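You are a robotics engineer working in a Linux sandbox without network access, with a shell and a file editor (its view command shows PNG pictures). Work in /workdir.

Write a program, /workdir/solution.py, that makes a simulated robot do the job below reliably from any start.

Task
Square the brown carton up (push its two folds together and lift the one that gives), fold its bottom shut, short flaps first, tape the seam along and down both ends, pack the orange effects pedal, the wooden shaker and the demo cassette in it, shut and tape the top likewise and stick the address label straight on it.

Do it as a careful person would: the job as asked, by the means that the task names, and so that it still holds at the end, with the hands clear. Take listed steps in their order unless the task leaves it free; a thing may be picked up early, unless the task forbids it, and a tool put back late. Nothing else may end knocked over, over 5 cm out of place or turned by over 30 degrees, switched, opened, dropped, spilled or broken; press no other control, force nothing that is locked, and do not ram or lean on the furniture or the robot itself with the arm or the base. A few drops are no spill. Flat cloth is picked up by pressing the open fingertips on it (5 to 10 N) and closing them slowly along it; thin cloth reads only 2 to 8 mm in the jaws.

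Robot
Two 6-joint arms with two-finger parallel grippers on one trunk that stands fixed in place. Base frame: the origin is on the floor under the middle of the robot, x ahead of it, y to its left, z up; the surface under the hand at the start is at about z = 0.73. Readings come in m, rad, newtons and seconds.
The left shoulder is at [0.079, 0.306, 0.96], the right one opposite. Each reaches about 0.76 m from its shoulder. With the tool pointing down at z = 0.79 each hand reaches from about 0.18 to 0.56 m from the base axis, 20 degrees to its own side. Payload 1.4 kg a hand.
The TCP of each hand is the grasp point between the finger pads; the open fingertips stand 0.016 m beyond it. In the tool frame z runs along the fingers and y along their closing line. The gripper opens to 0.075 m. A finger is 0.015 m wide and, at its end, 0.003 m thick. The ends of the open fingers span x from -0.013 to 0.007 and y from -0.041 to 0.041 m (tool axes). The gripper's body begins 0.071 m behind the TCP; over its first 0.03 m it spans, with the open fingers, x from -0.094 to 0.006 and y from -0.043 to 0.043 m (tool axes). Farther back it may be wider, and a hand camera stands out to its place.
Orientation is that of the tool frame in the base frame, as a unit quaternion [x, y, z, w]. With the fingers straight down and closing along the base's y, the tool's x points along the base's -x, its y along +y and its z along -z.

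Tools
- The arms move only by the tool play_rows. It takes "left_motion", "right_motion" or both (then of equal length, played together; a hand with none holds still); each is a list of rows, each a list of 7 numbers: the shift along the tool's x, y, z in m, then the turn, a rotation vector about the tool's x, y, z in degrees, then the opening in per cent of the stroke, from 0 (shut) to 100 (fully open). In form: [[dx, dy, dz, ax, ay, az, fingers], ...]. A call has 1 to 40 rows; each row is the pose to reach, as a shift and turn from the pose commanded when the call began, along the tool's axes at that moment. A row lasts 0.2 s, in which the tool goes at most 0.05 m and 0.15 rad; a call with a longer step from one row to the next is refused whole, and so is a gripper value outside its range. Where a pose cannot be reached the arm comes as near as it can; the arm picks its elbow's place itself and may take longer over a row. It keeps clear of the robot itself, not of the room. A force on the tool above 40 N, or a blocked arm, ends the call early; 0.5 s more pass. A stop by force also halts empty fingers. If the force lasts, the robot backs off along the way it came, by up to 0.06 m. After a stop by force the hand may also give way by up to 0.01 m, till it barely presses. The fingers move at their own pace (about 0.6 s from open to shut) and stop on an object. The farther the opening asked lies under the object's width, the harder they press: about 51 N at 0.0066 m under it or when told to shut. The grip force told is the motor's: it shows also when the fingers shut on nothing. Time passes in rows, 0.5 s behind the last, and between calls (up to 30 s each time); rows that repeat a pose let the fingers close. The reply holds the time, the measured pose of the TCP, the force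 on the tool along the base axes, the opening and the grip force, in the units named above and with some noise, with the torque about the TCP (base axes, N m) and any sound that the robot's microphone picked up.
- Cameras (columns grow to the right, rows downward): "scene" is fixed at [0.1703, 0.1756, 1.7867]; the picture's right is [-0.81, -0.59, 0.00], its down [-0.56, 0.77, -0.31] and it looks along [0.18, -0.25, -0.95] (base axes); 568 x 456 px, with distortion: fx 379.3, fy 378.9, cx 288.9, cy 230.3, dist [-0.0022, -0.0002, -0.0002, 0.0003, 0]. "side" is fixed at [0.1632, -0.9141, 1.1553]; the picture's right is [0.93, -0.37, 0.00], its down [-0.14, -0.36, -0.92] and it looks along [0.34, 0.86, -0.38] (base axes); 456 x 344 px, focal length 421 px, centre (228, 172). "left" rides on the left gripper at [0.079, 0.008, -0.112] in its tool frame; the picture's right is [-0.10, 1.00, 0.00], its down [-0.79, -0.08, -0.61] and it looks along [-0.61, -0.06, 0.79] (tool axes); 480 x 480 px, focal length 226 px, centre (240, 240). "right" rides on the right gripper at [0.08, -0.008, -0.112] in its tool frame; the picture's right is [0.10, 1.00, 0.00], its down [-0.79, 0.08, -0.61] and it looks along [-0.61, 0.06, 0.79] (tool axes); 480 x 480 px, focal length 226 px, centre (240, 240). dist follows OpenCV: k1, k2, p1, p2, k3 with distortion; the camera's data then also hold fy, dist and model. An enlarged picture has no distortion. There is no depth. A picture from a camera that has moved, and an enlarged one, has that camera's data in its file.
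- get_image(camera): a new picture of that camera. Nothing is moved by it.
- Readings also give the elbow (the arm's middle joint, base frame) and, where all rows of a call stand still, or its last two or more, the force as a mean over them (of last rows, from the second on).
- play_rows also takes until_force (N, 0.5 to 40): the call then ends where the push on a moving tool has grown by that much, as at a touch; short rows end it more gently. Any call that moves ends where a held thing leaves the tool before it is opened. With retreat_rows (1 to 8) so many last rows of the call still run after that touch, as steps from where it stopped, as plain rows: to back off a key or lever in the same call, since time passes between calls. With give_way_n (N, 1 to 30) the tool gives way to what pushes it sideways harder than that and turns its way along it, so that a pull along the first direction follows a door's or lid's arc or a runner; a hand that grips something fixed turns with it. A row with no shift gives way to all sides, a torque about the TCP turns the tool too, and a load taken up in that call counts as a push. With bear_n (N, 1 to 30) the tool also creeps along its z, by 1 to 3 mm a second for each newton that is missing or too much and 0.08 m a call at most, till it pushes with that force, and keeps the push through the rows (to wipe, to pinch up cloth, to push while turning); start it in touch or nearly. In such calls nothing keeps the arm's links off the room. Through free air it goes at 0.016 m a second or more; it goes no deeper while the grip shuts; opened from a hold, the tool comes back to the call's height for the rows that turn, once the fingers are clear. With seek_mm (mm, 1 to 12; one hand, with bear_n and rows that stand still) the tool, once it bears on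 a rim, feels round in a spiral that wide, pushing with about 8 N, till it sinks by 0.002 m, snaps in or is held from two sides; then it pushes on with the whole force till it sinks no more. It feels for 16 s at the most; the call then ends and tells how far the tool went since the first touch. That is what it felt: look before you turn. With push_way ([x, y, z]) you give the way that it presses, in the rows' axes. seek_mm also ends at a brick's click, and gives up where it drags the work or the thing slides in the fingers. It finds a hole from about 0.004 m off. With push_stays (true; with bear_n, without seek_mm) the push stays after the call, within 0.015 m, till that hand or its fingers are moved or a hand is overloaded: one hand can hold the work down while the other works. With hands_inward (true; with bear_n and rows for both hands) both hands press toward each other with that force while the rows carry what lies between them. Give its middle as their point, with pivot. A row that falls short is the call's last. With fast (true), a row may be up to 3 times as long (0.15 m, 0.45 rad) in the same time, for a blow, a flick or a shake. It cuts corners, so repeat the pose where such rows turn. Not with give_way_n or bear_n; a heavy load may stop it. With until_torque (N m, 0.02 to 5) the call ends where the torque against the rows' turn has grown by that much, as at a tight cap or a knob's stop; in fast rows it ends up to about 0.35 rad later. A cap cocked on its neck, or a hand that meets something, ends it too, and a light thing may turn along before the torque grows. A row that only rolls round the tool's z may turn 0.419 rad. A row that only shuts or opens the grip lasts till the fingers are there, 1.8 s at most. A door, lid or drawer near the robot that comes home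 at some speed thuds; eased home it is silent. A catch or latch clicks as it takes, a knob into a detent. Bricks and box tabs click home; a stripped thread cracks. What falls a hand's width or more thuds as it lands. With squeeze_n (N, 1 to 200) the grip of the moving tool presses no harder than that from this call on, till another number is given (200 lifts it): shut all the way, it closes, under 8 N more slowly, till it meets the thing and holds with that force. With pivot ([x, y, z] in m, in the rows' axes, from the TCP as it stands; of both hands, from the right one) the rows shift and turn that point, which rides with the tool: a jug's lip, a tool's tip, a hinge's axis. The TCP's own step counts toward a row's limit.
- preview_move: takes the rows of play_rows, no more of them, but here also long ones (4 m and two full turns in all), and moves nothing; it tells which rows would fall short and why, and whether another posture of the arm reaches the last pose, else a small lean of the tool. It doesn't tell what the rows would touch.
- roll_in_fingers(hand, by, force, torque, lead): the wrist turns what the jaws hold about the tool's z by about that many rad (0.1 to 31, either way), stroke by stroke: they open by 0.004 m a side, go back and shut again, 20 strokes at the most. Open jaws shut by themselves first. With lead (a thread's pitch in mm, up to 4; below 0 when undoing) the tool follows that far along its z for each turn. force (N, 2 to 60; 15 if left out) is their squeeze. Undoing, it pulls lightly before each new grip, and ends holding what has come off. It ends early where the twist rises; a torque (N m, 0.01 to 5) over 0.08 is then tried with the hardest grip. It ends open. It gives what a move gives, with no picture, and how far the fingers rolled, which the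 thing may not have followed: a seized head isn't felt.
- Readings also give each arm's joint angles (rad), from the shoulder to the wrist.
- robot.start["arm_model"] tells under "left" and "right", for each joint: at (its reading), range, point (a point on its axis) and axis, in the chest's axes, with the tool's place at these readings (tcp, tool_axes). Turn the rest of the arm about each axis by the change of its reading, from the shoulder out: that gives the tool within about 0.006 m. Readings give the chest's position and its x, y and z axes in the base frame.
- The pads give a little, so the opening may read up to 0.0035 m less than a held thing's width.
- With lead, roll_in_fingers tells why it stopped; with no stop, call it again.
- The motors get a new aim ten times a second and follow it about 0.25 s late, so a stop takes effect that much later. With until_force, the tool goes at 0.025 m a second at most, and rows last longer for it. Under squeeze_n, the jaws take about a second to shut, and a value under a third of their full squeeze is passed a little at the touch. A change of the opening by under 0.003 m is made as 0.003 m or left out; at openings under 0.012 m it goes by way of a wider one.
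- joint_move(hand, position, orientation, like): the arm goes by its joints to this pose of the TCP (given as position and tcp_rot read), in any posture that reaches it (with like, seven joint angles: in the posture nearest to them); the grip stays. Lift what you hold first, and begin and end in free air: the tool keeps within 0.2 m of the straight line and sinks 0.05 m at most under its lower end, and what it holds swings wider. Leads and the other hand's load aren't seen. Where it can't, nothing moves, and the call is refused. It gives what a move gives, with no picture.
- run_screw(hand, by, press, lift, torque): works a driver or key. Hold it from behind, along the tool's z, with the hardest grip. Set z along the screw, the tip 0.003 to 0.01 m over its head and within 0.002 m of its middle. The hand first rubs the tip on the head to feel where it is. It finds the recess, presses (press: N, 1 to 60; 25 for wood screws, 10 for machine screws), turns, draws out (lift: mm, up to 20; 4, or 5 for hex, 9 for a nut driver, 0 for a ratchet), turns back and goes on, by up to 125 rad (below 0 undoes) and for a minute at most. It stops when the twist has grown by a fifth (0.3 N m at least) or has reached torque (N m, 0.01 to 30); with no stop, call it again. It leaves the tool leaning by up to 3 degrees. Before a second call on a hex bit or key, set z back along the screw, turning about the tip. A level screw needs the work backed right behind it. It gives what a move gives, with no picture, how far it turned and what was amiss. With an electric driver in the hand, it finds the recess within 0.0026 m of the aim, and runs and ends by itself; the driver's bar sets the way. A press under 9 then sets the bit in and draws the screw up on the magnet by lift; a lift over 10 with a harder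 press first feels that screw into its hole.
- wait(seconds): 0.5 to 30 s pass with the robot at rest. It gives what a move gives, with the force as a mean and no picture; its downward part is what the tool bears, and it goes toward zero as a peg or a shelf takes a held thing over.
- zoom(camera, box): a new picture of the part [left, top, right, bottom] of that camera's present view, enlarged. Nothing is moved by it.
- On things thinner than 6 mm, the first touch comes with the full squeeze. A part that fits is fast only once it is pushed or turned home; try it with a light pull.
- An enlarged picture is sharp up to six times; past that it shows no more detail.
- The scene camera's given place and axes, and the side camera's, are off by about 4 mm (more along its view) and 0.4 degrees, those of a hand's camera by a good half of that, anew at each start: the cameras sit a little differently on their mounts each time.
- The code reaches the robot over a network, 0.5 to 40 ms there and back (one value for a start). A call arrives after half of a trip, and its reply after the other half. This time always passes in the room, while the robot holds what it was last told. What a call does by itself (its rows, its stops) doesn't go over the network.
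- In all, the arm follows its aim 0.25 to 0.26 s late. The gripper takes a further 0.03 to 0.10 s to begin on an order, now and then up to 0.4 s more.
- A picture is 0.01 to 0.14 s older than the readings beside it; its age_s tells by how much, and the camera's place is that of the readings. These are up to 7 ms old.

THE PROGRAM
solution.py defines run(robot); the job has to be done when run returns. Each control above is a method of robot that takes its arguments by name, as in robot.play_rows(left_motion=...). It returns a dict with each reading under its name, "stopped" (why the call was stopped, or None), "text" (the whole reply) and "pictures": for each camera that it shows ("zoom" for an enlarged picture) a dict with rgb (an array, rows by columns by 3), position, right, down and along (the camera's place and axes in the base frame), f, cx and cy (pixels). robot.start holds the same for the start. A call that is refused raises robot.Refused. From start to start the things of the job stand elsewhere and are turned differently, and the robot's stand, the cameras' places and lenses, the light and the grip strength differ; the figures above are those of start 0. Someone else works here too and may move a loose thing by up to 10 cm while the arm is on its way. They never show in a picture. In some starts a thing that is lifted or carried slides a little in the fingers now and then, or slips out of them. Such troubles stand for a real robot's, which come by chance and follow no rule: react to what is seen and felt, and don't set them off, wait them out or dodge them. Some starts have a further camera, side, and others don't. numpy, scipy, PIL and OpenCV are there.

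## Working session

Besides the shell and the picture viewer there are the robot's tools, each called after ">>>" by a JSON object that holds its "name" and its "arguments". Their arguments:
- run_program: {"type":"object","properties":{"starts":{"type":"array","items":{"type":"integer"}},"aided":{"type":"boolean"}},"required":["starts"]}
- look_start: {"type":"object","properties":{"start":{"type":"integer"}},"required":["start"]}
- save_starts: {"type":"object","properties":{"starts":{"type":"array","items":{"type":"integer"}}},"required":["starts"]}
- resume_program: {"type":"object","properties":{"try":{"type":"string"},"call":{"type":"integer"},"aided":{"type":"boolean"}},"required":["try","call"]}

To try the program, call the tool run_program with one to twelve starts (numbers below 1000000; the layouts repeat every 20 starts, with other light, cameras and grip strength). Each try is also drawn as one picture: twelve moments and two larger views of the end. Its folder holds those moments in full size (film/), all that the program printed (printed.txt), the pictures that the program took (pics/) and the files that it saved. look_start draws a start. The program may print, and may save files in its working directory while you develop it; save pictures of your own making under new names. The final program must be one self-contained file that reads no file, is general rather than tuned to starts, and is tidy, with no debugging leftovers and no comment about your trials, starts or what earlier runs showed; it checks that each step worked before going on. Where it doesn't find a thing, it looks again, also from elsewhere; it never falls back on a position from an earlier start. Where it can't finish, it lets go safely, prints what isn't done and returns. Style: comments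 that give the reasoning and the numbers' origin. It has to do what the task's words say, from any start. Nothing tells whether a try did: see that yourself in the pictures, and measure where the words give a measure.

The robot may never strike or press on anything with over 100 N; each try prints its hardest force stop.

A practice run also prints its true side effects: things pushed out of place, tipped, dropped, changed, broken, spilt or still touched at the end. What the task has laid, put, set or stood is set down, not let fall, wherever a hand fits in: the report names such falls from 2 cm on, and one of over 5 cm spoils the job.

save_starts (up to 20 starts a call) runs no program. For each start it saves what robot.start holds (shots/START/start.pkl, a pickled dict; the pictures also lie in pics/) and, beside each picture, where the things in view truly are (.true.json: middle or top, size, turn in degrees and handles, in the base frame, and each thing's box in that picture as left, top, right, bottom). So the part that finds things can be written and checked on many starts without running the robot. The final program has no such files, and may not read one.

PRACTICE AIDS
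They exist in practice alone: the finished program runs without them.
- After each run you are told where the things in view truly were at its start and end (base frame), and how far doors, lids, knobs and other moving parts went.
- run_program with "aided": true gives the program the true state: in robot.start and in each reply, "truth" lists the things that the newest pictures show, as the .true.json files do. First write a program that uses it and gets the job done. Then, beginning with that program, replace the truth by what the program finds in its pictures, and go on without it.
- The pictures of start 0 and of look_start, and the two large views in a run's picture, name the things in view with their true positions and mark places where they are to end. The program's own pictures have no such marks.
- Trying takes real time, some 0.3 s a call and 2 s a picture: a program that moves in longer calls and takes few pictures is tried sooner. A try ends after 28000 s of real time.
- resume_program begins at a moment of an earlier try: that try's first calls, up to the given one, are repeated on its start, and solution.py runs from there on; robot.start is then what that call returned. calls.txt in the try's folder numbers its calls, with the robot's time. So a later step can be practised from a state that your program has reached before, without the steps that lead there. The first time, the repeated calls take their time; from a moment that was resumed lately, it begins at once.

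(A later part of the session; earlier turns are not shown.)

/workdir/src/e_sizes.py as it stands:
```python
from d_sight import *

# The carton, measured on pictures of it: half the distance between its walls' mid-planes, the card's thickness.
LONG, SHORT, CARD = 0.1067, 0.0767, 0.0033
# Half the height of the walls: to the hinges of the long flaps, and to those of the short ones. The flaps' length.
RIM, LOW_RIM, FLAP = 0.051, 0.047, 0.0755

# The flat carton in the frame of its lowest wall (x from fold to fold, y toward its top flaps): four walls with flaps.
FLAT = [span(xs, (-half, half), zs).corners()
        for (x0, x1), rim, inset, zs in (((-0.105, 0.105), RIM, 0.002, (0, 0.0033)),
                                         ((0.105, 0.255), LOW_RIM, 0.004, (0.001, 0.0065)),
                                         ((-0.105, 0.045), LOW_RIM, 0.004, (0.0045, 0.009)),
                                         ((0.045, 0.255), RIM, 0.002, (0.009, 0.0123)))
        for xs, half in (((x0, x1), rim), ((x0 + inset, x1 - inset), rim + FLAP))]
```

```bash
cd /workdir; cat src/c_space.py src/f_look.py
```

```text
from b_body import *

TIP = 0.016  # the fingertips stand this far beyond the TCP
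CUBE = np.array(list(itertools.product((-1.0, 1.0), repeat=3)))


def tipped(point, R):
    """The TCP pose that puts the fingertips' end at `point`."""
    return Pose(point - TIP * R[..., 2], R)


def by_tip(point, along, camera_side):
    return tipped(point, aim(along, camera_side))


def hand_balls(opening):
    """The gripper as balls (x, y, z, radius) in the tool frame, for an opening in m. The fingertips come first."""
    balls = []
    # A finger is a wedge: flat on the camera's side, widening toward -x, thickening outward.
    for back, width, thick in ((0.003, 0.010, 0.003), (0.012, 0.020, 0.005), (0.024, 0.031, 0.007),
                               (0.038, 0.043, 0.013), (0.052, 0.056, 0.020), (0.066, 0.078, 0.026),
                               (0.082, 0.102, 0.030)):
        r = thick / 2
        balls += [(x, side * (opening / 2 + r), TIP - back, r) for side in (-1, 1)
                  for x in np.linspace(0.007 - r, 0.007 - width + r, 2 if back < 0.02 else 4)]
    balls += [(x, y, -0.088, 0.014) for x in (-0.007, -0.032, -0.057, -0.082) for y in (-0.03, 0.03)]
    balls += [(x, 0, -0.088, 0.014) for x in (-0.007, -0.044, -0.082)]
    balls += [(-0.08, 0, -0.11, 0.016)] + [(-0.044, 0, z, 0.031) for z in (-0.115, -0.14, -0.166)]
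    balls += [(x, 0, -0.127, 0.010) for x in (0.0, 0.02, 0.04, 0.06)] + [(0.085, 0, -0.126, 0.022)]
    return np.array(balls)


# The robot keeps its hands off its own body by a coarser shape. These balls were fitted to what preview_move refuses.
GUARD = np.array([(-0.027, 0, -0.038, 0.087), (-0.037, 0, -0.065, 0.096), (0.088, 0, -0.122, 0.041)])


def sized(points, radii):
    return np.concatenate([points, np.broadcast_to(np.asarray(radii, float)[..., None], points.shape[:-1] + (1,))], -1)


def placed(balls, pose):
    return sized(pose(balls[:, :3]), balls[:, 3])


def arm_balls(arm, q, carried):
    """Balls in the base frame: first those `carried` in the tool frame, then the arm's links."""
    pose, points, _ = arm.chain(q)
    shoulder, elbow, pitch, yaw = (points[..., i, :] for i in (1, 2, 3, 4))
    wrist = pose(arm.wrist)
    motor = unit(yaw - wrist)  # the wrist yaw motor sits beside the hand, on its axis
    links = [(elbow + (pitch - elbow) * s, 0.045 - 0.008 * s) for s in np.linspace(0, 1, 7)]
    links += [(shoulder + (elbow - shoulder) * s, 0.04) for s in (0.5, 0.75)]
    links += [(wrist + motor * 0.055, 0.036), ((wrist + pitch) / 2 + motor * 0.045, 0.034)]
    links = sized(np.stack([p for p, _ in links], -2), [r for _, r in links])
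    return np.concatenate([placed(carried, pose), links], -2)


def guard_balls(arm, command):
    """An arm as the robot takes it when it keeps the two apart: as commanded, fingers open, links 14 mm thicker."""
    balls = arm_balls(arm, arm.solve(command)[0], hand_balls(0.075)[np.r_[0:48:3, 48:68]])
    balls[..., -11:, 3] += 0.014
    return balls


class Block:
    """A box that stands for a thing the arms must keep off."""

    def __init__(self, name, frame, size):
        self.name, self.frame, self.half = name, frame, np.array(size, float) / 2

    def distance(self, points):
        d = np.abs((points - self.frame.p) @ self.frame.R) - self.half
        outside = np.maximum(d, 0)
        return np.sqrt(dot(outside, outside)) + np.minimum(d.max(-1), 0)

    def corners(self):
        return self.frame(CUBE * self.half)

    def within(self, parent, name=None):
        """This block, given in the frame `parent`, in the frame that `parent` is given in."""
        return Block(name or self.name, parent * self.frame, 2 * self.half)

    def balls(self, radius):
        """The box's shell as balls of this radius, in the parent frame."""
        inner = np.maximum(self.half - 0.8 * radius, 0)
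        axes = [np.linspace(-h, h, int(np.ceil(h / radius * 1.2)) + 1) for h in inner]
        points = xyz(*grid(*axes))
        return sized(self.frame(points[(np.abs(points) >= inner - 1e-9).any(-1)]), radius)


def span(xs, ys, zs, name=""):
    """The block between these limits."""
    limits = np.array([xs, ys, zs], float)
    return Block(name, Pose(limits.mean(1)), np.ptp(limits, axis=1))


class Cloud:
    """Balls as an obstacle: the other arm and what it holds."""

    def __init__(self, name, balls):
        radii = np.ceil(balls[:, 3] / 0.004 - 0.25) * 0.004  # a few sizes, each with its search tree
        self.name, self.trees = name, [(KDTree(balls[radii == radius, :3]), radius) for radius in np.unique(radii)]

    def distance(self, points):
        return np.min([tree.query(points)[0] - radius for tree, radius in self.trees], 0)


def gaps(balls, obstacles):
    """Each ball's gap to the nearest obstacle, up to 0.1 m."""
    least = np.full(balls.shape[:-1], 0.1)
    flat = balls.reshape(-1, 4)
    low, high = flat[:, :3].min(0), flat[:, :3].max(0)
    for thing in obstacles:
        if thing.distance((low + high) / 2) < np.linalg.norm(high - low) / 2 + 0.1:
            least = np.minimum(least, thing.distance(balls[..., :3]) - balls[..., 3])
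    return least


def clearance(balls, obstacles):
    return gaps(balls, obstacles).min(-1)


def orientations(most=70, step=10, rolls=24):
    """A grid of tool axes that lean up to `most` degrees from straight down."""
    leans = [turn(heading(azimuth), lean) for lean in np.arange(0, most + 1, step)
             for azimuth in np.linspace(0, 360, max(1, round(360 * sin(lean) / step)), endpoint=False)]
    upright = aim(-UP, heading(np.arange(rolls) * 360 / rolls))
    return (np.array(leans)[:, None] @ upright).reshape(-1, 3, 3)


def smoothest(options, weight=0.25):
    """One of the (poses, scores) for each station, such that the worst score is high and the turns are small."""
    cost, back = None, []
    for k, (poses, scores) in enumerate(options):
        own = np.exp(-4 * scores)
        if k:
            before = options[k - 1][0].R.reshape(-1, 9)
            angle = np.arccos(np.clip((poses.R.reshape(-1, 9) @ before.T - 1) / 2, -1, 1))
            total = cost + weight * angle ** 2 * (1 + (angle / 0.6) ** 4)
            back.append(total.argmin(1))
            own = own + total.min(1)
        cost = own
    chosen = [int(cost.argmin())]
    for table in reversed(back):
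        chosen.insert(0, int(table[chosen[0]]))
    return [o[0][i] for o, i in zip(options, chosen)], min(o[1][i] for o, i in zip(options, chosen))


def find_way(start, goal, free, low, high, rng):
    """A list of joint angles from start to goal with `free` straight moves between them (two growing trees)."""
    if free(start, goal):
        return [start, goal]
    trees = [([start], [None]), ([goal], [None])]
    for k in range(600):
        (nodes, parents), (others, _) = trees[k % 2], trees[1 - k % 2]
        middle = start + (goal - start) * rng.random()
        target = np.clip(middle + rng.normal(size=6) * vec(0.6, 0.6, 0.6, 0.6, 0.5, 0.6) * (0.5 + k / 200), low, high)
        near = int(np.linalg.norm(np.array(nodes) - target, axis=1).argmin())
        step = target - nodes[near]
        new = nodes[near] + step * min(1, 0.6 / np.linalg.norm(step))
        if not free(nodes[near], new):
            continue
        nodes.append(new)
        parents.append(near)
        meet = int(np.linalg.norm(np.array(others) - new, axis=1).argmin())
        if free(new, others[meet]):
            halves = []
            for (points, links), i in zip(trees, (len(nodes) - 1, meet)[::1 - 2 * (k % 2)]):
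                halves.append([])
                while i is not None:
                    halves[-1].append(points[i])
                    i = links[i]
            way = halves[0][::-1] + halves[1]
            short = [way[0]]
            while len(way) > 1:
                way = way[next(i for i in range(len(way) - 1, 0, -1) if i == 1 or free(way[0], way[i])):]
                short.append(way[0])
            return short
    return None


class Mover(Body):
    """A body that knows what stands around it and plans its moves."""

    def __init__(self, robot):
        super().__init__(robot)
        self.load = {h: np.zeros((0, 4)) for h in HANDS}  # what each hand holds, as balls in the tool frame
        self.rng = np.random.default_rng(0)
        x, z = self.arm["left"].base[[0, 2]]
        # The plate that carries the arms, the mast between them and the arms' pedestals.
        self.trunk = [Block("plate", Pose((x - 0.045, 0, z - 0.07)), (0.23, 0.76, 0.03)),
                      Block("mast", Pose((x - 0.09, 0, z + 0.4)), (0.12, 0.12, 0.9))]
        self.trunk += [Block("pedestal", Pose(self.arm[h].base - 0.02 * UP), (0.08, 0.08, 0.12)) for h in HANDS]
        self.core = [span((-0.2, x + 0.078), (-0.4, 0.4), (0, z - 0.117))]  # what GUARD has to stay off
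        self.core += [Block("pedestal", Pose(self.arm[h].base - 0.02 * UP), (0.055, 0.055, 0.09)) for h in HANDS]

    def carried(self, hand, opening=None):
        opening = self.grip[hand] if opening is None else opening
        return np.vstack([hand_balls(opening), self.load[hand]])

    def other(self, hand):
        """The other arm as an obstacle."""
        h = HANDS[hand == "left"]
        return Cloud(h + " arm", np.vstack([arm_balls(self.arm[h], self.joints(h), self.carried(h))[20:],
                                            guard_balls(self.arm[h], self.cmd[h])]))

    def ease(self, hand, poses, far, near=(), opening=None):
        """How well poses suit the arm: 1 with 0.35 rad to every joint's stop and 3 cm of room, 0 at the limit.

        What the fingers work on is `near`: to that, the gap need only grow with the distance from their tips.
        """
        q, margin = self.arm[hand].solve(poses)
        balls = arm_balls(self.arm[hand], q, self.carried(hand, opening))
        room = np.minimum(clearance(balls, list(far) + self.trunk), clearance(placed(GUARD, poses), self.core)) / 0.03
        back = np.linalg.norm(balls[..., 8:, :3] - poses(0, 0, TIP)[..., None, :], axis=-1)
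        close = (gaps(balls[..., 8:, :], near) / np.minimum(0.3 * back, 0.025)).min(-1)
        return np.minimum(np.minimum(room, close), margin / 0.35)

    def options(self, hand, poses, far, near=(), opening=None, liking=0.0):
        """The reachable ones of these poses and their scores, for `smoothest`."""
        reach = self.arm[hand].solve(poses)[1]
        keep = reach >= min(0.05, np.sort(reach)[-min(8, len(reach))])
        return poses[keep], np.minimum(self.ease(hand, poses[keep], far, near, opening), 1.2) + (liking + 0 * reach)[keep]

    def travel(self, hand, goal, obstacles, speed=0.24):
        """Take a hand to a pose through free air, 3 cm clear of everything where its ends allow that."""
        arm, carried = self.arm[hand], self.carried(hand, max(self.width(hand), self.grip[hand]))
        obstacles = list(obstacles) + self.trunk + [self.other(hand)]
        (start, _), (end, margin) = arm.solve(self.cmd[hand]), arm.solve(goal)
        if margin < -0.02:
            raise Failed(f"the {hand} arm does not reach its goal")

        def room(q):
            return np.minimum(clearance(arm_balls(arm, q, carried), obstacles),
                              clearance(placed(GUARD, arm.chain(q)[0]), self.core) + 0.015)

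        ends = np.array([start, end])
        tight = room(ends)

        def between(a, b, step):
            return np.linspace(a, b, int(np.abs(b - a).max() / step) + 2)

        for wanted in (0.03, 0.015):
            def free(a, b):
                q = between(a, b, 0.05)
                away = np.abs(q[:, None] - ends).max(-1)
                need = np.minimum((tight - 0.003 + 0.06 * away).min(-1), wanted)
                return (room(q) >= need).all()

            way = find_way(start, end, free, arm.low + 0.05, arm.high - 0.05, self.rng)
            if way:
                break
        else:
            raise Failed(f"no free way for the {hand} arm")
        fine = arm.chain(np.vstack([between(a, b, 0.01)[1:] for a, b in zip(way, way[1:])]))[0]
        poses = [self.cmd[hand]]
        for k in range(1, len(fine.p)):
            far, angle = poses[-1].gap(fine[k])
            if far > 0.2 * speed or angle > 0.14:
                poses.append(fine[k - 1])
        self.glide({hand: poses[1:] + [goal]}, speed=0.25, spin=42)
from e_sizes import *

EDGES = [(i, j) for i in range(8) for j in range(i) if np.abs(CUBE[i] - CUBE[j]).sum() == 2]


def sample(image, pixels):
    return ndimage.map_coordinates(image, pixels.T[::-1], order=1, mode="nearest")


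def outline(view, boxes):
    """Points, 6 mm apart, on those edges of the boxes that make up their outline in this view."""
    points = np.vstack([np.linspace(box[i], box[j], int(np.linalg.norm(box[i] - box[j]) / 0.006) + 2)[1:-1]
                        for box in boxes for i, j in EDGES])
    pixels = view.pixel(points)
    seen = ((pixels > 3) & (pixels < view.size - 4)).all(1)
    inside = cv2.erode(silhouette(view, boxes, 2), np.ones((3, 3), np.uint8))
    column, row = (2 * pixels[seen] + 0.5).round().astype(int).T
    return points[seen][inside[row, column] == 0]


def border_map(picture):
    """Each pixel's signed distance from the border between card and bench, and where that means something."""
    card, bench = (ndimage.binary_opening(picture.evidence(name) > 0) for name in ("card", "bench"))
    distance = ndimage.distance_transform_edt(~card) - ndimage.distance_transform_edt(~bench)
    known = ndimage.binary_erosion(ndimage.binary_closing(card | bench, iterations=2), iterations=3)
    return cv2.GaussianBlur(distance, (0, 0), 0.8), known.astype(float)


class Looker(Mover):
    """A body with eyes: takes pictures, gets out of their way and calibrates itself."""

    def __init__(self, robot):
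        super().__init__(robot)
        self.lens = {camera: robot.start["pictures"][camera] for camera in self.mounts}
        self.first = {h: self.joints(h) for h in HANDS}
        self.tints = {}

    def expected(self, camera):
        """The view that a camera has just now (with an old picture in it)."""
        view = View(self.lens[camera], self.mounts[camera])
        if camera in HANDS:
            view.pose = self.pose(camera) * self.mounts[camera] * CAMERA[camera]
        return view

    def shoot(self, camera, points=None):
        """A camera's picture as it comes; with `points`, of the part that holds them, enlarged."""
        if points is None:
            return self.call("get_image", camera=camera)["pictures"][camera]
        view = self.expected(camera)
        pixels = np.clip(view.pixel(points), 20, view.size - 20)
        box = np.r_[pixels.min(0) - 20, pixels.max(0) + 20]
        return self.call("zoom", camera=camera, box=box.tolist())["pictures"]["zoom"]

    def develop(self, camera, data):
        """A picture that was taken with the arms where they are now, ready for use."""
        view = self.view(camera, data)
        hulls = [block.corners() for block in self.trunk[:1]]
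        for h in HANDS:
            parts = robot_hulls(self.arm[h], self.joints(h), self.width(h))
            hulls += parts[:3] if h == camera else parts
        ahead = [hull[(hull - view.pose.p) @ view.pose.R[:, 2] > 0.01] for hull in hulls]
        if camera not in self.tints:
            self.tints[camera] = bench_tint(view.rgb)
        return Picture(view, self.tints[camera], silhouette(view, [hull for hull in ahead if len(hull)]))

    def look(self, camera="scene", points=None):
        return self.develop(camera, self.shoot(camera, points))

    def sight_lines(self, points):
        """The scene camera's lines of sight to these points, as an obstacle."""
        eye = self.expected("scene").pose.p
        along = np.arange(0, 0.62, 0.03)[:, None, None]
        return Cloud("view", sized((points + along * unit(eye - points)).reshape(-1, 3), 0.01))

    def park(self, hand, obstacles, points=None):
        """Draw a hand back beside its shoulder, where it hides the least of `points` from the scene camera."""
        arm, side = self.arm[hand], 1 if hand == "left" else -1
        poses = Pose.stack([by_tip(arm.base + r * heading(side * azimuth) + rise * UP,
                                   sin(lean) * heading(side * azimuth) - cos(lean) * UP, -heading(side * (azimuth + roll)))
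                            for r, lean in ((0.17, 20), (0.22, 25), (0.27, 45), (0.33, 60)) for rise in (0.02, 0.07)
                            for azimuth in (0, 20, 40, 60, 80) for roll in (-45, 0, 45)])
        q = arm.solve(poses)[0]
        score = np.minimum(self.ease(hand, poses, list(obstacles) + [self.other(hand)]), 0.8)
        score -= 0.03 * np.linalg.norm(q - self.joints(hand), axis=1)
        if points is not None:
            score += 10 * np.minimum(clearance(arm_balls(arm, q, self.carried(hand)), [self.sight_lines(points)]), 0.02)
        self.travel(hand, poses[int(score.argmax())], obstacles)

    def clear_view(self, points, obstacles, hands=HANDS):
        """Park the hands that stand between the scene camera and these points."""
        for h in hands:
            if clearance(arm_balls(self.arm[h], self.joints(h), self.carried(h)), [self.sight_lines(points)]) < 0.01:
                self.park(h, obstacles, points)

    def showing(self, hand, point, obstacles):
        """Poses that show a point to the hand's camera, and their ease."""
        axes = orientations(80)
        camera = Pose(R=axes) * CAMERA[hand]
        # The fingers cover the lower part of the picture, so the point goes a little above its middle.
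        line = unit(camera.R[..., 2] - 0.3 * camera.R[..., 1])
        poses = Pose(np.vstack([point - far * line - camera.p for far in (0.25, 0.33)]), np.vstack([axes, axes]))
        poses = poses[np.tile(camera.R[:, 2, 2], 2) < -0.5]
        return poses, self.ease(hand, poses, list(obstacles) + [self.other(hand)], (), 0.0)

    def viewpoints(self, hand, point, obstacles, count):
        """Some of those poses, with the joints' angles as unlike as can be."""
        poses, ease = self.showing(hand, point, obstacles)
        poses = poses[ease >= min(0.6, np.sort(ease)[-count])]
        q = self.arm[hand].solve(poses)[0]
        chosen = [0]
        for _ in range(count):
            unlike = np.linalg.norm((q[:, None] - q[chosen]) * vec(2, 1, 1, 1, 1, 0.7), axis=-1).min(1)
            chosen.append(int(unlike.argmax()))
        return [poses[i] for i in sorted(chosen[1:], key=lambda i: q[i, 5])]

    def calibrate(self, place, shots):
        """Find the errors of both arms and the three cameras from (camera, joints, picture) of the flat carton.

        The flat carton is a target of known size that lies on the bench, roughly at `place` (x, y, degrees).
        Returns its exact place and the share of its outline that then fits within 1.5 pixels.
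        """
        # Likely errors: six joint zeros and the base's shift and turn for each arm, each camera's mount, the carton.
        arm_mean = np.r_[vec(0, 0.6, 0, 0, 0, 0) * DEG, 0, 0, 0, 0, -0.9 * DEG, 0]
        arm_spread = np.r_[vec(0.5, 0.4, 0.4, 2.2, 2, 3) * DEG, [0.012] * 3, [0.3 * DEG] * 3]
        mean = np.r_[arm_mean, arm_mean, np.zeros(18), place]
        spread = np.r_[arm_spread, arm_spread, np.tile([0.0025] * 3 + [0.25 * DEG] * 3, 2),
                       0.004, 0.004, 0.008, [0.4 * DEG] * 3, 0.03, 0.03, 3]
        angles = {h: np.array([self.first[h]] + [q for camera, q, _ in shots if camera == h]) for h in HANDS}
        told = {h: self.read[h].chain(angles[h])[0] for h in HANDS}
        maps = [border_map(picture) for _, _, picture in shots]

        def apply(x):
            """Take these errors as true; returns the carton's frame and the tools' errors at the start."""
            p = mean + spread * x
            self.mounts["scene"] = slight(p[36:42], np.array(self.lens["scene"]["position"]))
            corrections, off = {"scene": itertools.repeat(self.mounts["scene"])}, []
            for k, h in enumerate(HANDS):
                self.arm[h] = self.read[h].corrected(p[12 * k:12 * k + 12])
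                self.mounts[h] = slight(p[24 + 6 * k:30 + 6 * k], CAMERA[h].p)
                true = self.arm[h].chain(angles[h])[0]
                moved = true * self.mounts[h] * told[h].inv()
                corrections[h] = iter([moved[i] for i in range(1, len(moved.p))])
                off.append(true.p[0] - told[h].p[0])
            for camera, _, picture in shots:
                picture.view.pose = next(corrections[camera]) * picture.view.given
            return flat_pose(*p[42:]), np.concatenate(off)

        def misses(x):
            frame, off = apply(x)
            gaps = [sample(distance, picture.view.pixel(frame(points)))
                    for (_, _, picture), (distance, _), points in zip(shots, maps, outlines)]
            return np.concatenate(gaps), off

        def residuals(x):
            gaps, off = misses(x)
            # Far misses count little. Neighbouring points err alike, so about ten of them make one measurement.
            # The robot's readings are true within 2 mm in the pose that it starts in.
            return np.r_[np.sign(gaps) * np.sqrt(np.log1p((gaps / scale) ** 2) / 3), x, off / 0.002]

        x = np.zeros(len(mean))
        for scale in (16, 8, 4, 2, 1, 1):
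            frame = apply(x)[0]
            outlines = []
            for (_, _, picture), (_, known) in zip(shots, maps):
                points = outline(picture.view, [frame(box) for box in FLAT])
                outlines.append(frame.inv()(points[sample(known, picture.view.pixel(points)) > 0.9]))
            x = optimize.least_squares(residuals, x, diff_step=None, max_nfev=8, ftol=1e-3).x
        return (mean + spread * x)[42:], float(np.mean(np.abs(misses(x)[0]) < 1.5))
```

```bash
cd /workdir; cat src/g_things.py src/h_survey.py src/d_sight.py
```

```text
from f_look import *


def disc(x, y, radius, z0, z1):
    rim = vec(x, y, 0) + radius * heading(np.arange(0, 360, 15))
    return np.vstack([rim + z0 * UP, rim + z1 * UP])


def upright(length, width, height):
    return span((-length / 2, length / 2), (-width / 2, width / 2), (0, height))


def place_of(frame):
    return np.r_[frame.p[:2], bearing(frame.R[:, 0])]


class Thing:
    """A rigid thing, known by its colours and its shape. Its frame has z up and lies on the bench.

    The first colour is its own mark; the others are further ones, or what its edges blur into.
    `hulls` are the convex parts that have these colours, `blocks` all that it fills.
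    """

    def __init__(self, name, colours, hulls, blocks):
        self.name, self.colours, self.hulls, self.blocks = name, colours, hulls, blocks
        self.frame = None

    def shape(self, frame=None):
        return [(frame or self.frame)(hull) for hull in self.hulls]

    def solid(self, frame=None):
        return [block.within(frame or self.frame, self.name) for block in self.blocks]

    def middle(self):
        return np.vstack(self.shape()).mean(0)

    def evidence(self, picture, ignore):
        """Evidence of the thing's colours, with its print and knobs filled in and the `ignore` hulls left out."""
        evidence = picture.evidence(*self.colours)
        if ignore:
            evidence = evidence * (silhouette(picture.view, ignore) == 0)
        inside = ndimage.binary_fill_holes(evidence > 0) & (picture.evidence("bench") <= 0)
        return np.where(inside, np.abs(evidence), evidence)

    def fit(self, pictures, guess, ignore=(), steps=(0.012, 0.012, 10), rounds=3):
        """The best place near `guess` (x, y, degrees), and how well it matches in the best picture."""
        maps = [self.evidence(picture, ignore) for picture in pictures]

        def score(place):
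            shape = self.shape(flat_pose(*place))
            return sum(covered(picture.view, evidence, shape) for picture, evidence in zip(pictures, maps))

        place = best_fit(score, guess, steps, rounds)
        shape = self.shape(flat_pose(*place))
        return place, max(agreement(picture.view, evidence, shape) for picture, evidence in zip(pictures, maps))

    def candidates(self, picture, allowed, ignore=()):
        """(place, match) wherever the picture may show the thing, the best first; allowed(point) limits the search."""
        view, evidence, found = picture.view, self.evidence(picture, ignore), []
        middle, mark = np.vstack(self.hulls).mean(0), picture.evidence(self.colours[0]) > 0
        for pixels in blobs(ndimage.binary_opening(evidence > 0), 12)[:25]:
            point = view.hit(pixels.mean(0), BENCH + middle[2])
            if not allowed(point) or mark[pixels[:, 1], pixels[:, 0]].mean() < 0.08:
                continue
            places = [np.r_[(point - turn(UP, angle) @ middle)[:2], angle] for angle in range(0, 360, 20)]
            shapes = [self.shape(flat_pose(*place)) for place in places]
            if 0.2 < len(pixels) / (silhouette(view, shapes[0]).sum() + 1) < 4:
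                best = places[int(np.argmax([covered(view, evidence, shape) for shape in shapes]))]
                found.append(self.fit([picture], best, ignore, rounds=2))
        return sorted(found, key=lambda pair: -pair[1])

    def hints(self, picture, allowed, ignore=()):
        """Points where a coarse picture has specks of the thing's own colour, the largest first."""
        mark = (picture.evidence(self.colours[0]) > 0) & (self.evidence(picture, ignore) != 0)
        points = [picture.view.hit(pixels.mean(0), BENCH + 0.03) for pixels in blobs(ndimage.binary_dilation(mark, iterations=2), 30)]
        return [point for point in points if allowed(point)]


class Flap:
    """A flap of the standing carton: the middle of its hinge, its wall's outward normal, the hinge's direction."""

    def __init__(self, hinge, out):
        self.hinge, self.out, self.along = hinge, out, np.cross(UP, out)

    def direction(self, angle):
        """From the hinge to the free edge, with the flap folded inward by this angle."""
        return np.multiply.outer(cos(angle), UP) - np.multiply.outer(sin(angle), self.out)

    def normal(self, angle):
        return self.direction(angle - 90)

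    def point(self, angle, radius, off=0.0):
        return self.hinge + radius * self.direction(angle) + off * self.normal(angle)


class Carton(Thing):
    """The carton: flat, lying on a long wall with its open end toward the robot, or standing with that end up.

    Its frame has x along the long walls, to the right. It lies under the lower wall's middle, or the standing
    carton's. The sides are 0 and 1 (short; left and right) and 2 and 3 (long; lower or near, and upper or far).
    """

    def __init__(self):
        super().__init__("carton", ("card",), FLAT, [])
        # The angle between the walls, those of the flaps at the end being worked on, and the other end's state.
        self.reshape(stance="flat", shear=88.0, flaps=np.zeros(4), sealed=False)

    def depth(self):
        """From the middle of the walls to the end that isn't being worked on."""
        return RIM + (CARD / 2 if self.sealed else FLAP)

    def panels(self, shear=None, flaps=None):
        """In the carton's frame: the four walls, the four flaps, and those of the other end."""
        shear, flaps = self.shear if shear is None else shear, self.flaps if flaps is None else flaps
        across, tube = heading(shear), Pose(self.depth() * UP)
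        if self.stance != "standing":
            tube = Pose((SHORT * across[0], 0, SHORT * across[1] + CARD / 2), turn(vec(1, 0, 0), 90))
        sides = [(s * vec(LONG, 0, 0), s * across, SHORT, LOW_RIM, 0.071) for s in (-1, 1)]
        sides += [(s * SHORT * across, -s * vec(1, 0, 0), LONG, RIM, 0.103) for s in (-1, 1)]
        walls, ends = [], ([], [])
        for (middle, along, half, rim, flap_half), angle in zip(sides, flaps):
            out = np.cross(along, UP)
            walls.append(Block("wall", tube * Pose(middle, np.column_stack([out, along, UP])), (CARD, 2 * half, 2 * rim)))
            for end, way, bend in zip(ends, (UP, -UP), (angle, 90.0 * self.sealed)):
                line = way * cos(bend) - out * sin(bend)
                frame = Pose(middle + rim * way + FLAP / 2 * line, np.column_stack([np.cross(along, line), along, line]))
                end.append(Block("flap", tube * frame, (CARD, 2 * flap_half, FLAP)))
        return walls + ends[0] + ends[1]

    def reshape(self, **state):
        self.__dict__.update(state)
        self.hulls = FLAT if self.stance == "flat" else [panel.corners() for panel in self.panels()]
        points = np.vstack(self.hulls)
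        self.blocks = [span(*np.column_stack([points.min(0), points.max(0)]))]

    def parts(self, which=range(8), **state):
        """Some of the panels, in the base frame."""
        panels = self.panels(**state)
        return [panels[k].within(self.frame) for k in which]

    def body(self):
        """The standing carton up to its rim."""
        return upright(2 * LONG + CARD, 2 * SHORT + CARD, self.depth() + RIM + CARD / 2).within(self.frame, "carton")

    def flap(self, side, frame=None):
        wall = self.panels()[side].within(frame or self.frame)
        return Flap(wall.frame(0, 0, wall.half[2]), wall.frame.R[:, 0])

    def track(self, picture, ignore):
        """Fit place and shear to a picture, near where they were; returns how well that matches."""
        if self.stance == "flat":
            place, match = self.fit([picture], place_of(self.frame), ignore)
        else:
            evidence = self.evidence(picture, ignore)

            def shape(x):
                return [flat_pose(*x[:3])(panel.corners()) for panel in self.panels(x[3])]

            x = best_fit(lambda x: covered(picture.view, evidence, shape(x)), np.r_[place_of(self.frame), self.shear],
                         (0.02, 0.02, 8, 8 * (not self.sealed)), 4)
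            place, match = x[:3], agreement(picture.view, evidence, shape(x))
            if match > 0.8:
                self.reshape(shear=x[3])
        if match > 0.8:
            self.frame = flat_pose(*place)
        return match

    def guesses(self, picture, stances, allowed, ignore):
        """(match, a carton) for each of these stances on each large patch of card in a picture."""
        view, evidence = picture.view, self.evidence(picture, ignore)
        patches = [pixels for pixels in blobs(ndimage.binary_opening(evidence > 0, iterations=2), 2000)
                   if allowed(view.hit(pixels.mean(0), BENCH + 0.08))]
        for pixels, stance in itertools.product(patches[:2], stances):
            other = copy.copy(self)
            other.reshape(stance=stance, shear=85.0)
            middle = np.vstack(other.hulls).mean(0)
            point = view.hit(pixels.mean(0), BENCH + middle[2])
            frames = [flat_pose(*(point - turn(UP, angle) @ middle)[:2], angle) for angle in range(-165, 0, 15)]
            other.frame = max(frames, key=lambda frame: covered(view, evidence, other.shape(frame)))
            yield other.track(picture, ignore), other


def the_things():
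    """The things of the job, with their sizes as measured on pictures. The long side of each is its x."""
    pedal = Thing("effects pedal", ("orange", "tape", "yellow"), [upright(0.092, 0.039, 0.031).corners()], [upright(0.092, 0.04, 0.039)])
    bar = np.array([(x, 0.0185 * cos(a), 0.018 + 0.0185 * sin(a)) for x in (-0.05, 0.05) for a in range(0, 360, 15)])
    bar[:, 1:] = np.clip((bar[:, 1:] - (0, 0.018)) * 1.13, -0.018, 0.018) + (0, 0.018)  # a square with round corners
    shaker = Thing("shaker", ("wood", "card"), [bar], [upright(0.1, 0.036, 0.036)])
    box = upright(0.109, 0.017, 0.07)
    cassette = Thing("cassette", ("blue", "yellow"), [box.corners()], [box])
    # The tape gun lies on its side, its handle toward -x and its roller at the far end.
    handle = span((-0.153, -0.023), (-0.029, -0.005), (0.013, 0.045))
    gun = Thing("tape gun", ("red", "tape", "orange"), [disc(0.036, 0.009, 0.054, 0.005, 0.053), handle.corners()],
                [handle, span((-0.018, 0.09), (-0.045, 0.063), (0, 0.058)), span((0.09, 0.155), (-0.065, -0.005), (0, 0.058))])
    # The label lies on its feeder, 75 mm high, and stands out 23 mm over the front (toward -x).
    sheet = span((-0.057, 0.057), (-0.038, 0.038), (0.0745, 0.0755))
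    label = Thing("label", ("white",), [sheet.corners()], [span((-0.034, 0.086), (-0.06, 0.06), (0, 0.075)), sheet])
    return {thing.name: thing for thing in (Carton(), pedal, cassette, gun, label, shaker)}


class Ground:
    """The bench seen from above on a 5 mm grid: its extent, and what else stands on it."""

    STEP = 0.005

    def __init__(self, picture, known):
        xs, ys = np.meshgrid(np.arange(0, 1, self.STEP), np.arange(-0.9, 0.7, self.STEP), indexing="ij")
        self.points = np.stack([xs, ys, 0 * xs + BENCH], -1)
        pixels = picture.view.pixel(self.points).astype(np.float32)

        def from_above(mask):
            return cv2.remap(mask.astype(np.uint8), pixels[..., 0], pixels[..., 1], cv2.INTER_NEAREST) > 0

        green = ndimage.binary_opening(from_above(picture.evidence("bench") > 0), iterations=2)
        patches = blobs(green, 400)
        self.rim = cv2.convexHull(np.vstack([self.at(patch) for patch in patches]))[:, 0].astype(float)
        mine = cv2.dilate(silhouette(picture.view, known), np.ones((7, 7), np.uint8)) if known else 0
        unknown = ~green & from_above(~picture.hidden & (mine == 0)) & (self.depth(self.points) > 0.01)
        white = ndimage.binary_closing(from_above(picture.evidence("white") > 0) & unknown, iterations=3)
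        self.blocks = [self.sign(self.at(patch)) for patch in blobs(ndimage.binary_opening(white, iterations=2), 500)]
        for patch in blobs(ndimage.binary_opening(unknown & ~ndimage.binary_fill_holes(white), iterations=1), 20):
            (x, y), size, angle = cv2.minAreaRect(self.at(patch))
            if len(patch) < 6000 and not any(block.distance(vec(x, y, BENCH)) < 0.1 for block in self.blocks if block.name == "sign"):
                # The parts of other jobs are low: none of those within reach is over 6 cm.
                self.blocks.append(upright(size[0] + self.STEP, size[1] + self.STEP, 0.06).within(flat_pose(x, y, angle), "part"))

    def at(self, patch):
        return self.points[patch[:, 1], patch[:, 0], :2].astype(np.float32)

    @staticmethod
    def sign(points):
        """An instruction sheet that stands on its longest edge facing the robot: 0.3 m high, leaning back 30 degrees."""
        rim = cv2.approxPolyDP(cv2.convexHull(points), 0.012, True)[:, 0].astype(float)
        sides = np.roll(rim, -1, 0) - rim
        k = int(np.argmax(-sides[:, 1]))
        frame = flat_pose(*(rim[k] + sides[k] / 2), bearing(sides[k]) + 90)
        width = np.linalg.norm(sides[k]) / 2 + 0.01
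        return span((0, 0.15), (-width, width), (-0.05, 0.31)).within(frame * Pose(R=turn(vec(0, 1, 0), 30)), "sign")

    def depth(self, points):
        """How far points lie inside the bench's rim."""
        sides = unit(np.roll(self.rim, -1, 0) - self.rim)
        inward = np.stack([-sides[:, 1], sides[:, 0]], -1)
        return (points[..., :2] @ inward.T - dot(self.rim, inward)).min(-1)
from g_things import *

BENCH_TOP = span((0.0, 1.2), (-1.0, 1.0), (BENCH - 0.3, BENCH), "bench")
# Before the things are known, the arms keep above all that may lie on the bench.
UNKNOWN = span((0.0, 1.2), (-1.0, 1.0), (BENCH - 0.3, BENCH + 0.09), "low things")
# The part of the bench on which the job's things may lie.
WORK_AREA = np.array([(x, y, BENCH) for x in np.linspace(0.25, 0.65, 6) for y in np.linspace(-0.55, 0.25, 11)])


def around(point, radius):
    return point + radius * heading(np.arange(0, 360, 45))


class Surveyor(Looker):
    """A robot that finds the job's things and keeps track of them."""

    def __init__(self, robot):
        super().__init__(robot)
        self.things = the_things()
        self.carton = self.things["carton"]
        self.ground = Ground(self.develop("scene", self.lens["scene"]), [])

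    def on_bench(self, *but):
        return [thing for thing in self.things.values() if thing.frame is not None and thing not in but]

    def obstacles(self, *but):
        """All that the arms must keep off, but for the things named."""
        return [BENCH_TOP] + self.ground.blocks + [block for thing in self.on_bench(*but) for block in thing.solid()]

    def face(self, hand, point, normal):
        """Show a point to the hand's camera, as nearly from along `normal` as there is room for."""
        self.move({hand: [0.0]})
        poses, ease = self.showing(hand, point, self.obstacles())
        way = np.linalg.norm(self.arm[hand].solve(poses)[0] - self.joints(hand), axis=1)
        score = np.minimum(4 * ease, 2) + 2 * unit((poses * CAMERA[hand]).p - point) @ normal - 0.1 * way
        self.travel(hand, poses[int(score.argmax())], self.obstacles())
        self.wait()

    def possible(self, point):
        """Whether one of the job's things can be at this point: on the bench, within reach, not in a sign."""
        signs = [block for block in self.ground.blocks if block.name == "sign"]
        reach = min(np.linalg.norm(point - arm.base) for arm in self.arm.values())
        return self.ground.depth(point) > -0.02 and reach < 0.78 and point[1] < 0.35 and clearance(sized(point, 0)[None], signs) > 0

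    def search(self, thing, obstacles):
        """Find a thing with the scene camera: where it was, where its colour shows, and then all over the bench."""
        others = [hull for other in self.on_bench(thing) for hull in other.shape()]
        radius = 0.07 + np.ptp(np.vstack(thing.hulls), axis=0).max() / 2

        def spots():
            if thing.frame is not None:
                self.clear_view(np.vstack(thing.shape()), obstacles)
                yield thing.middle()
            self.clear_view(WORK_AREA, obstacles)
            yield from thing.hints(self.look(), self.possible, others)[:10]
            yield from (vec(x, y, BENCH) for x in (0.22, 0.37, 0.52, 0.67) for y in np.arange(-0.55, 0.3, 0.16))

        for spot in spots():
            found = thing.candidates(self.look("scene", around(spot, radius)), self.possible, others)
            if found and found[0][1] > 0.5:
                close = self.look("scene", np.vstack(thing.shape(flat_pose(*found[0][0]))))
                place, match = thing.fit([close], found[0][0], others, (0.005, 0.005, 4))
                if match > 0.65:
                    thing.frame = flat_pose(*place)
                    return True
        return False

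    def search_by_hand(self, thing, obstacles):
        """Look for a thing with the hands' cameras, which see behind what hides it from the scene camera."""
        others = [hull for other in self.on_bench(thing) for hull in other.shape()]
        spots = [] if thing.frame is None else [thing.middle()]
        for spot in spots + [vec(0.4, y, BENCH) for y in (-0.15, 0.1, -0.4)]:
            hand = HANDS[int(spot[1] < -0.05)]
            for pose in self.viewpoints(hand, spot, obstacles + [UNKNOWN], 3):
                self.travel(hand, pose, obstacles + [UNKNOWN])
                self.wait()
                picture = self.look(hand)
                found = thing.candidates(picture, self.possible, others)
                if found and found[0][1] > 0.6:
                    thing.frame = flat_pose(*thing.fit([picture], found[0][0], others, (0.005, 0.005, 4))[0])
                    return True
            self.park(hand, obstacles + [UNKNOWN])
        return False

    def find(self, thing, obstacles=None):
        obstacles = self.obstacles() if obstacles is None else obstacles
        if not (self.search(thing, obstacles) or self.search_by_hand(thing, obstacles)):
            raise Failed(f"the {thing.name} is not to be seen")
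        # Carton and label look the same when turned half round; the one lies with x to the right, the other with x ahead.
        if thing is self.carton and thing.frame.R[1, 0] > 0 or thing.name == "label" and thing.frame.R[0, 0] < 0:
            thing.frame = thing.frame.turned(UP, 180, thing.middle())

    def track(self, *stances):
        """Look where the carton has got to. If it isn't as expected, it may also be in one of these other stances."""
        carton = self.carton
        others = [hull for other in self.on_bench(carton) for hull in other.shape()]

        def close_look():
            self.clear_view(np.vstack([np.vstack(carton.shape())[::3], carton.middle()]), self.obstacles())
            points = np.vstack([around(corner, 0.04) for corner in carton.solid()[0].corners()])
            return carton.track(self.look("scene", points), others)

        if close_look() > 0.93:
            return
        self.clear_view(WORK_AREA, self.obstacles())
        wide = self.look("scene", around(carton.middle(), 0.38))
        guesses = list(carton.guesses(wide, (carton.stance,) + stances, self.possible, others))
        if guesses:
            carton.__dict__.update(max(guesses, key=lambda guess: guess[0])[1].__dict__)
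        if close_look() < 0.82:
            raise Failed("the carton does not lie or stand as it should")

    def survey(self):
        """Calibrate arms and cameras on the flat carton, then find everything."""
        flat = self.carton
        for h in HANDS:
            self.park(h, [UNKNOWN] + self.ground.blocks, WORK_AREA)
        self.move({h: [0.0] for h in HANDS})
        self.ground = Ground(self.look(), [])
        rough = [UNKNOWN] + self.ground.blocks
        for _ in range(3):
            self.find(flat, rough)
            before, shots = flat.frame, []
            for h in HANDS:
                for pose in self.viewpoints(h, flat.middle(), rough, 6):
                    self.travel(h, pose, rough)
                    self.wait()
                    shots.append((h, self.joints(h), self.look(h)))
                self.park(h, rough, WORK_AREA)
            self.find(flat, rough)
            if before.gap(flat.frame)[0] > 0.004:
                continue  # someone has moved it in between
            shots.append(("scene", None, self.look("scene", np.vstack(flat.shape()))))
            told = {h: self.read[h].chain(self.arm[h].solve(self.cmd[h])[0])[0] for h in HANDS}
            place, share = self.calibrate(place_of(flat.frame), shots)
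            self.cmd = {h: self.correction(h, self.read[h].solve(told[h])[0]) * told[h] for h in HANDS}
            if share > 0.5:
                break
        else:
            raise Failed("the cameras could not be calibrated")
        flat.frame = flat_pose(*place)
        for thing in list(self.things.values())[1:]:
            self.find(thing, rough)
        self.clear_view(WORK_AREA, rough)
        self.ground = Ground(self.look(), [block.corners() for thing in self.on_bench() for block in thing.solid()])
from c_space import *

# Colours as (log R/G, log B/G) less those of the green bench top, which takes out each camera's cast.
TINTS = {"bench": (0, 0), "grey": (0.2, 0.12), "card": (0.41, -0.18), "wood": (0.54, -0.33), "tape": (0.66, -0.76),
         "orange": (0.87, -1.25), "red": (1.25, -0.03), "blue": (-0.5, 0.28), "yellow": (0.33, -0.58)}
COLD = ("bench", "grey", "blue")


def log_colour(rgb):
    logs = np.log(cv2.GaussianBlur(rgb.astype(np.float32), (0, 0), 0.8) + 4)
    return logs[..., [0, 2]] - logs[..., 1:2], logs[..., 1]


def bench_tint(rgb):
    """The bench's colour in a picture of bench and card: where both of them are frequent."""
    tint = log_colour(rgb)[0].reshape(-1, 2)
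    bins = np.arange(-0.5, 0.11, 0.01)
    counts = [ndimage.gaussian_filter(np.histogram2d(*(tint - TINTS[name]).T, bins=[bins, bins])[0], 2)
              for name in ("bench", "card")]
    return bins[list(np.unravel_index((counts[0] * counts[1]).argmax(), counts[0].shape))] + 0.005


def silhouette(view, hulls, scale=1):
    """The picture's mask of a union of convex bodies."""
    mask = np.zeros((scale * view.size[::-1]).astype(int), np.uint8)
    pixels = np.clip(((view.pixel(np.concatenate(hulls)) + 0.5) * scale - 0.5) * 16, -1e5, 1e5).round().astype(np.int32)
    first = 0
    for hull in hulls:
        cv2.fillConvexPoly(mask, cv2.convexHull(pixels[first:first + len(hull)]), 1, shift=4)
        first += len(hull)
    return mask


def robot_hulls(arm, q, opening):
    """An arm as convex bodies with 4 mm to spare: two fingers, the gripper's parts, the links."""
    own = hand_balls(opening)
    balls, finger = arm_balls(arm, q, own), np.arange(48)
    parts = [finger[own[finger, 1] < 0], finger[own[finger, 1] > 0], np.r_[48:60], np.r_[60:63], np.r_[63:68],
             np.r_[68:75], np.r_[68, 75, 76], np.r_[62, 74, 77, 78]]
    rays = unit(np.vstack([CUBE, np.eye(3), -np.eye(3)]))
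    return [(balls[part, None, :3] + (1.1 * balls[part, None, 3:] + 0.004) * rays).reshape(-1, 3) for part in parts]


class Picture:
    """A view with its colours sorted out. `hidden` marks what the robot itself covers."""

    def __init__(self, view, bench, hidden):
        self.view, self.hidden = view, hidden > 0
        tint, self.light = log_colour(view.rgb)
        self.far = {name: np.linalg.norm(tint - bench - colour, axis=-1) for name, colour in TINTS.items()}
        bench = self.light[self.far["bench"] < 0.1]
        self.light -= np.median(bench if len(bench) else self.light)
        # Under a grey level of 12 the colour is noise; from 30 on it is sound.
        # What is grey and darker than the bench may be a part of the robot, and so tells nothing.
        murky = (self.far["grey"] < 0.17) & (self.light < -0.3)
        self.trust = np.clip((view.rgb[..., 1] - 12.0) / 18, 0, 1) * ~self.hidden * ~murky

    def evidence(self, *names):
        """From 1 where a pixel has one of these colours to -1 where it has another; 0 where it can't be told."""
        if names == ("white",):
            # Paper is 0.45 to 0.8 lighter than the bench in log terms; other grey things here are darker than it.
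            return np.minimum(self.evidence("grey"), np.clip((self.light - 0.1) * 5, -1, 1)) * ~self.hidden
        own = np.min([self.far[name] for name in names], 0)
        other = np.min([far for name, far in self.far.items() if name not in names], 0)
        evidence = np.clip(2 * (other - own) / (other + own), -1, 1) * self.trust
        if names[0] not in COLD:
            # Shade and sheen turn one warm colour into another, so those speak only weakly against each other.
            evidence[(evidence < 0) & (other < np.min([self.far[name] for name in COLD], 0))] *= 0.15
        return evidence.astype(np.float32)


def covered(view, evidence, hulls):
    return float(np.vdot(evidence, silhouette(view, hulls).astype(np.float32)))


def best_fit(score, start, steps, rounds=3):
    """The parameters near `start` with the highest score; `steps` are their likely errors."""
    x, steps = np.array(start, float), np.array(steps, float)
    for size in 0.35 ** np.arange(rounds):
        simplex = np.vstack([0 * x, np.eye(len(x))]) - 1 / (len(x) + 1)
        simplex[0] = 0
        found = optimize.minimize(lambda d: -score(x + d * steps * size), 0 * x, method="Nelder-Mead",
                                  options=dict(initial_simplex=simplex, xatol=0.06, fatol=1e9, maxfev=60 * len(x)))
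        x = x + found.x * steps * size
    return x


def agreement(view, evidence, hulls):
    """How well a shape matches, from 0 to 1: it has the colour inside its outline and lacks it just outside.

    A shape with less than half of its outline in sight matches the less for it.
    """
    inside = silhouette(view, hulls)
    width = int(np.clip(np.sqrt(inside.sum()) / 15, 1, 8))
    near, far = (cv2.dilate(inside, np.ones((2 * k + 1,) * 2, np.uint8)) for k in (1, 1 + width))
    inner, outer = evidence[inside > 0], evidence[far > near]
    whole = cv2.convexHull(view.pixel(np.concatenate(hulls)).astype(np.float32))
    share = np.count_nonzero(outer) / (cv2.arcLength(whole, True) * width + 1)
    within, without = (np.maximum(part, 0).sum() / (np.abs(part).sum() + 1) for part in (inner, outer))
    return float(within - without) * min(1.0, share / 0.5)


def blobs(mask, least):
    """The pixels (column, row) of each patch of at least so many, the largest first."""
    count, labels, stats, _ = cv2.connectedComponentsWithStats(mask.astype(np.uint8))
    order = sorted(range(1, count), key=lambda i: -stats[i, cv2.CC_STAT_AREA])
    return [np.argwhere(labels == i)[:, ::-1] for i in order if stats[i, cv2.CC_STAT_AREA] >= least]
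```

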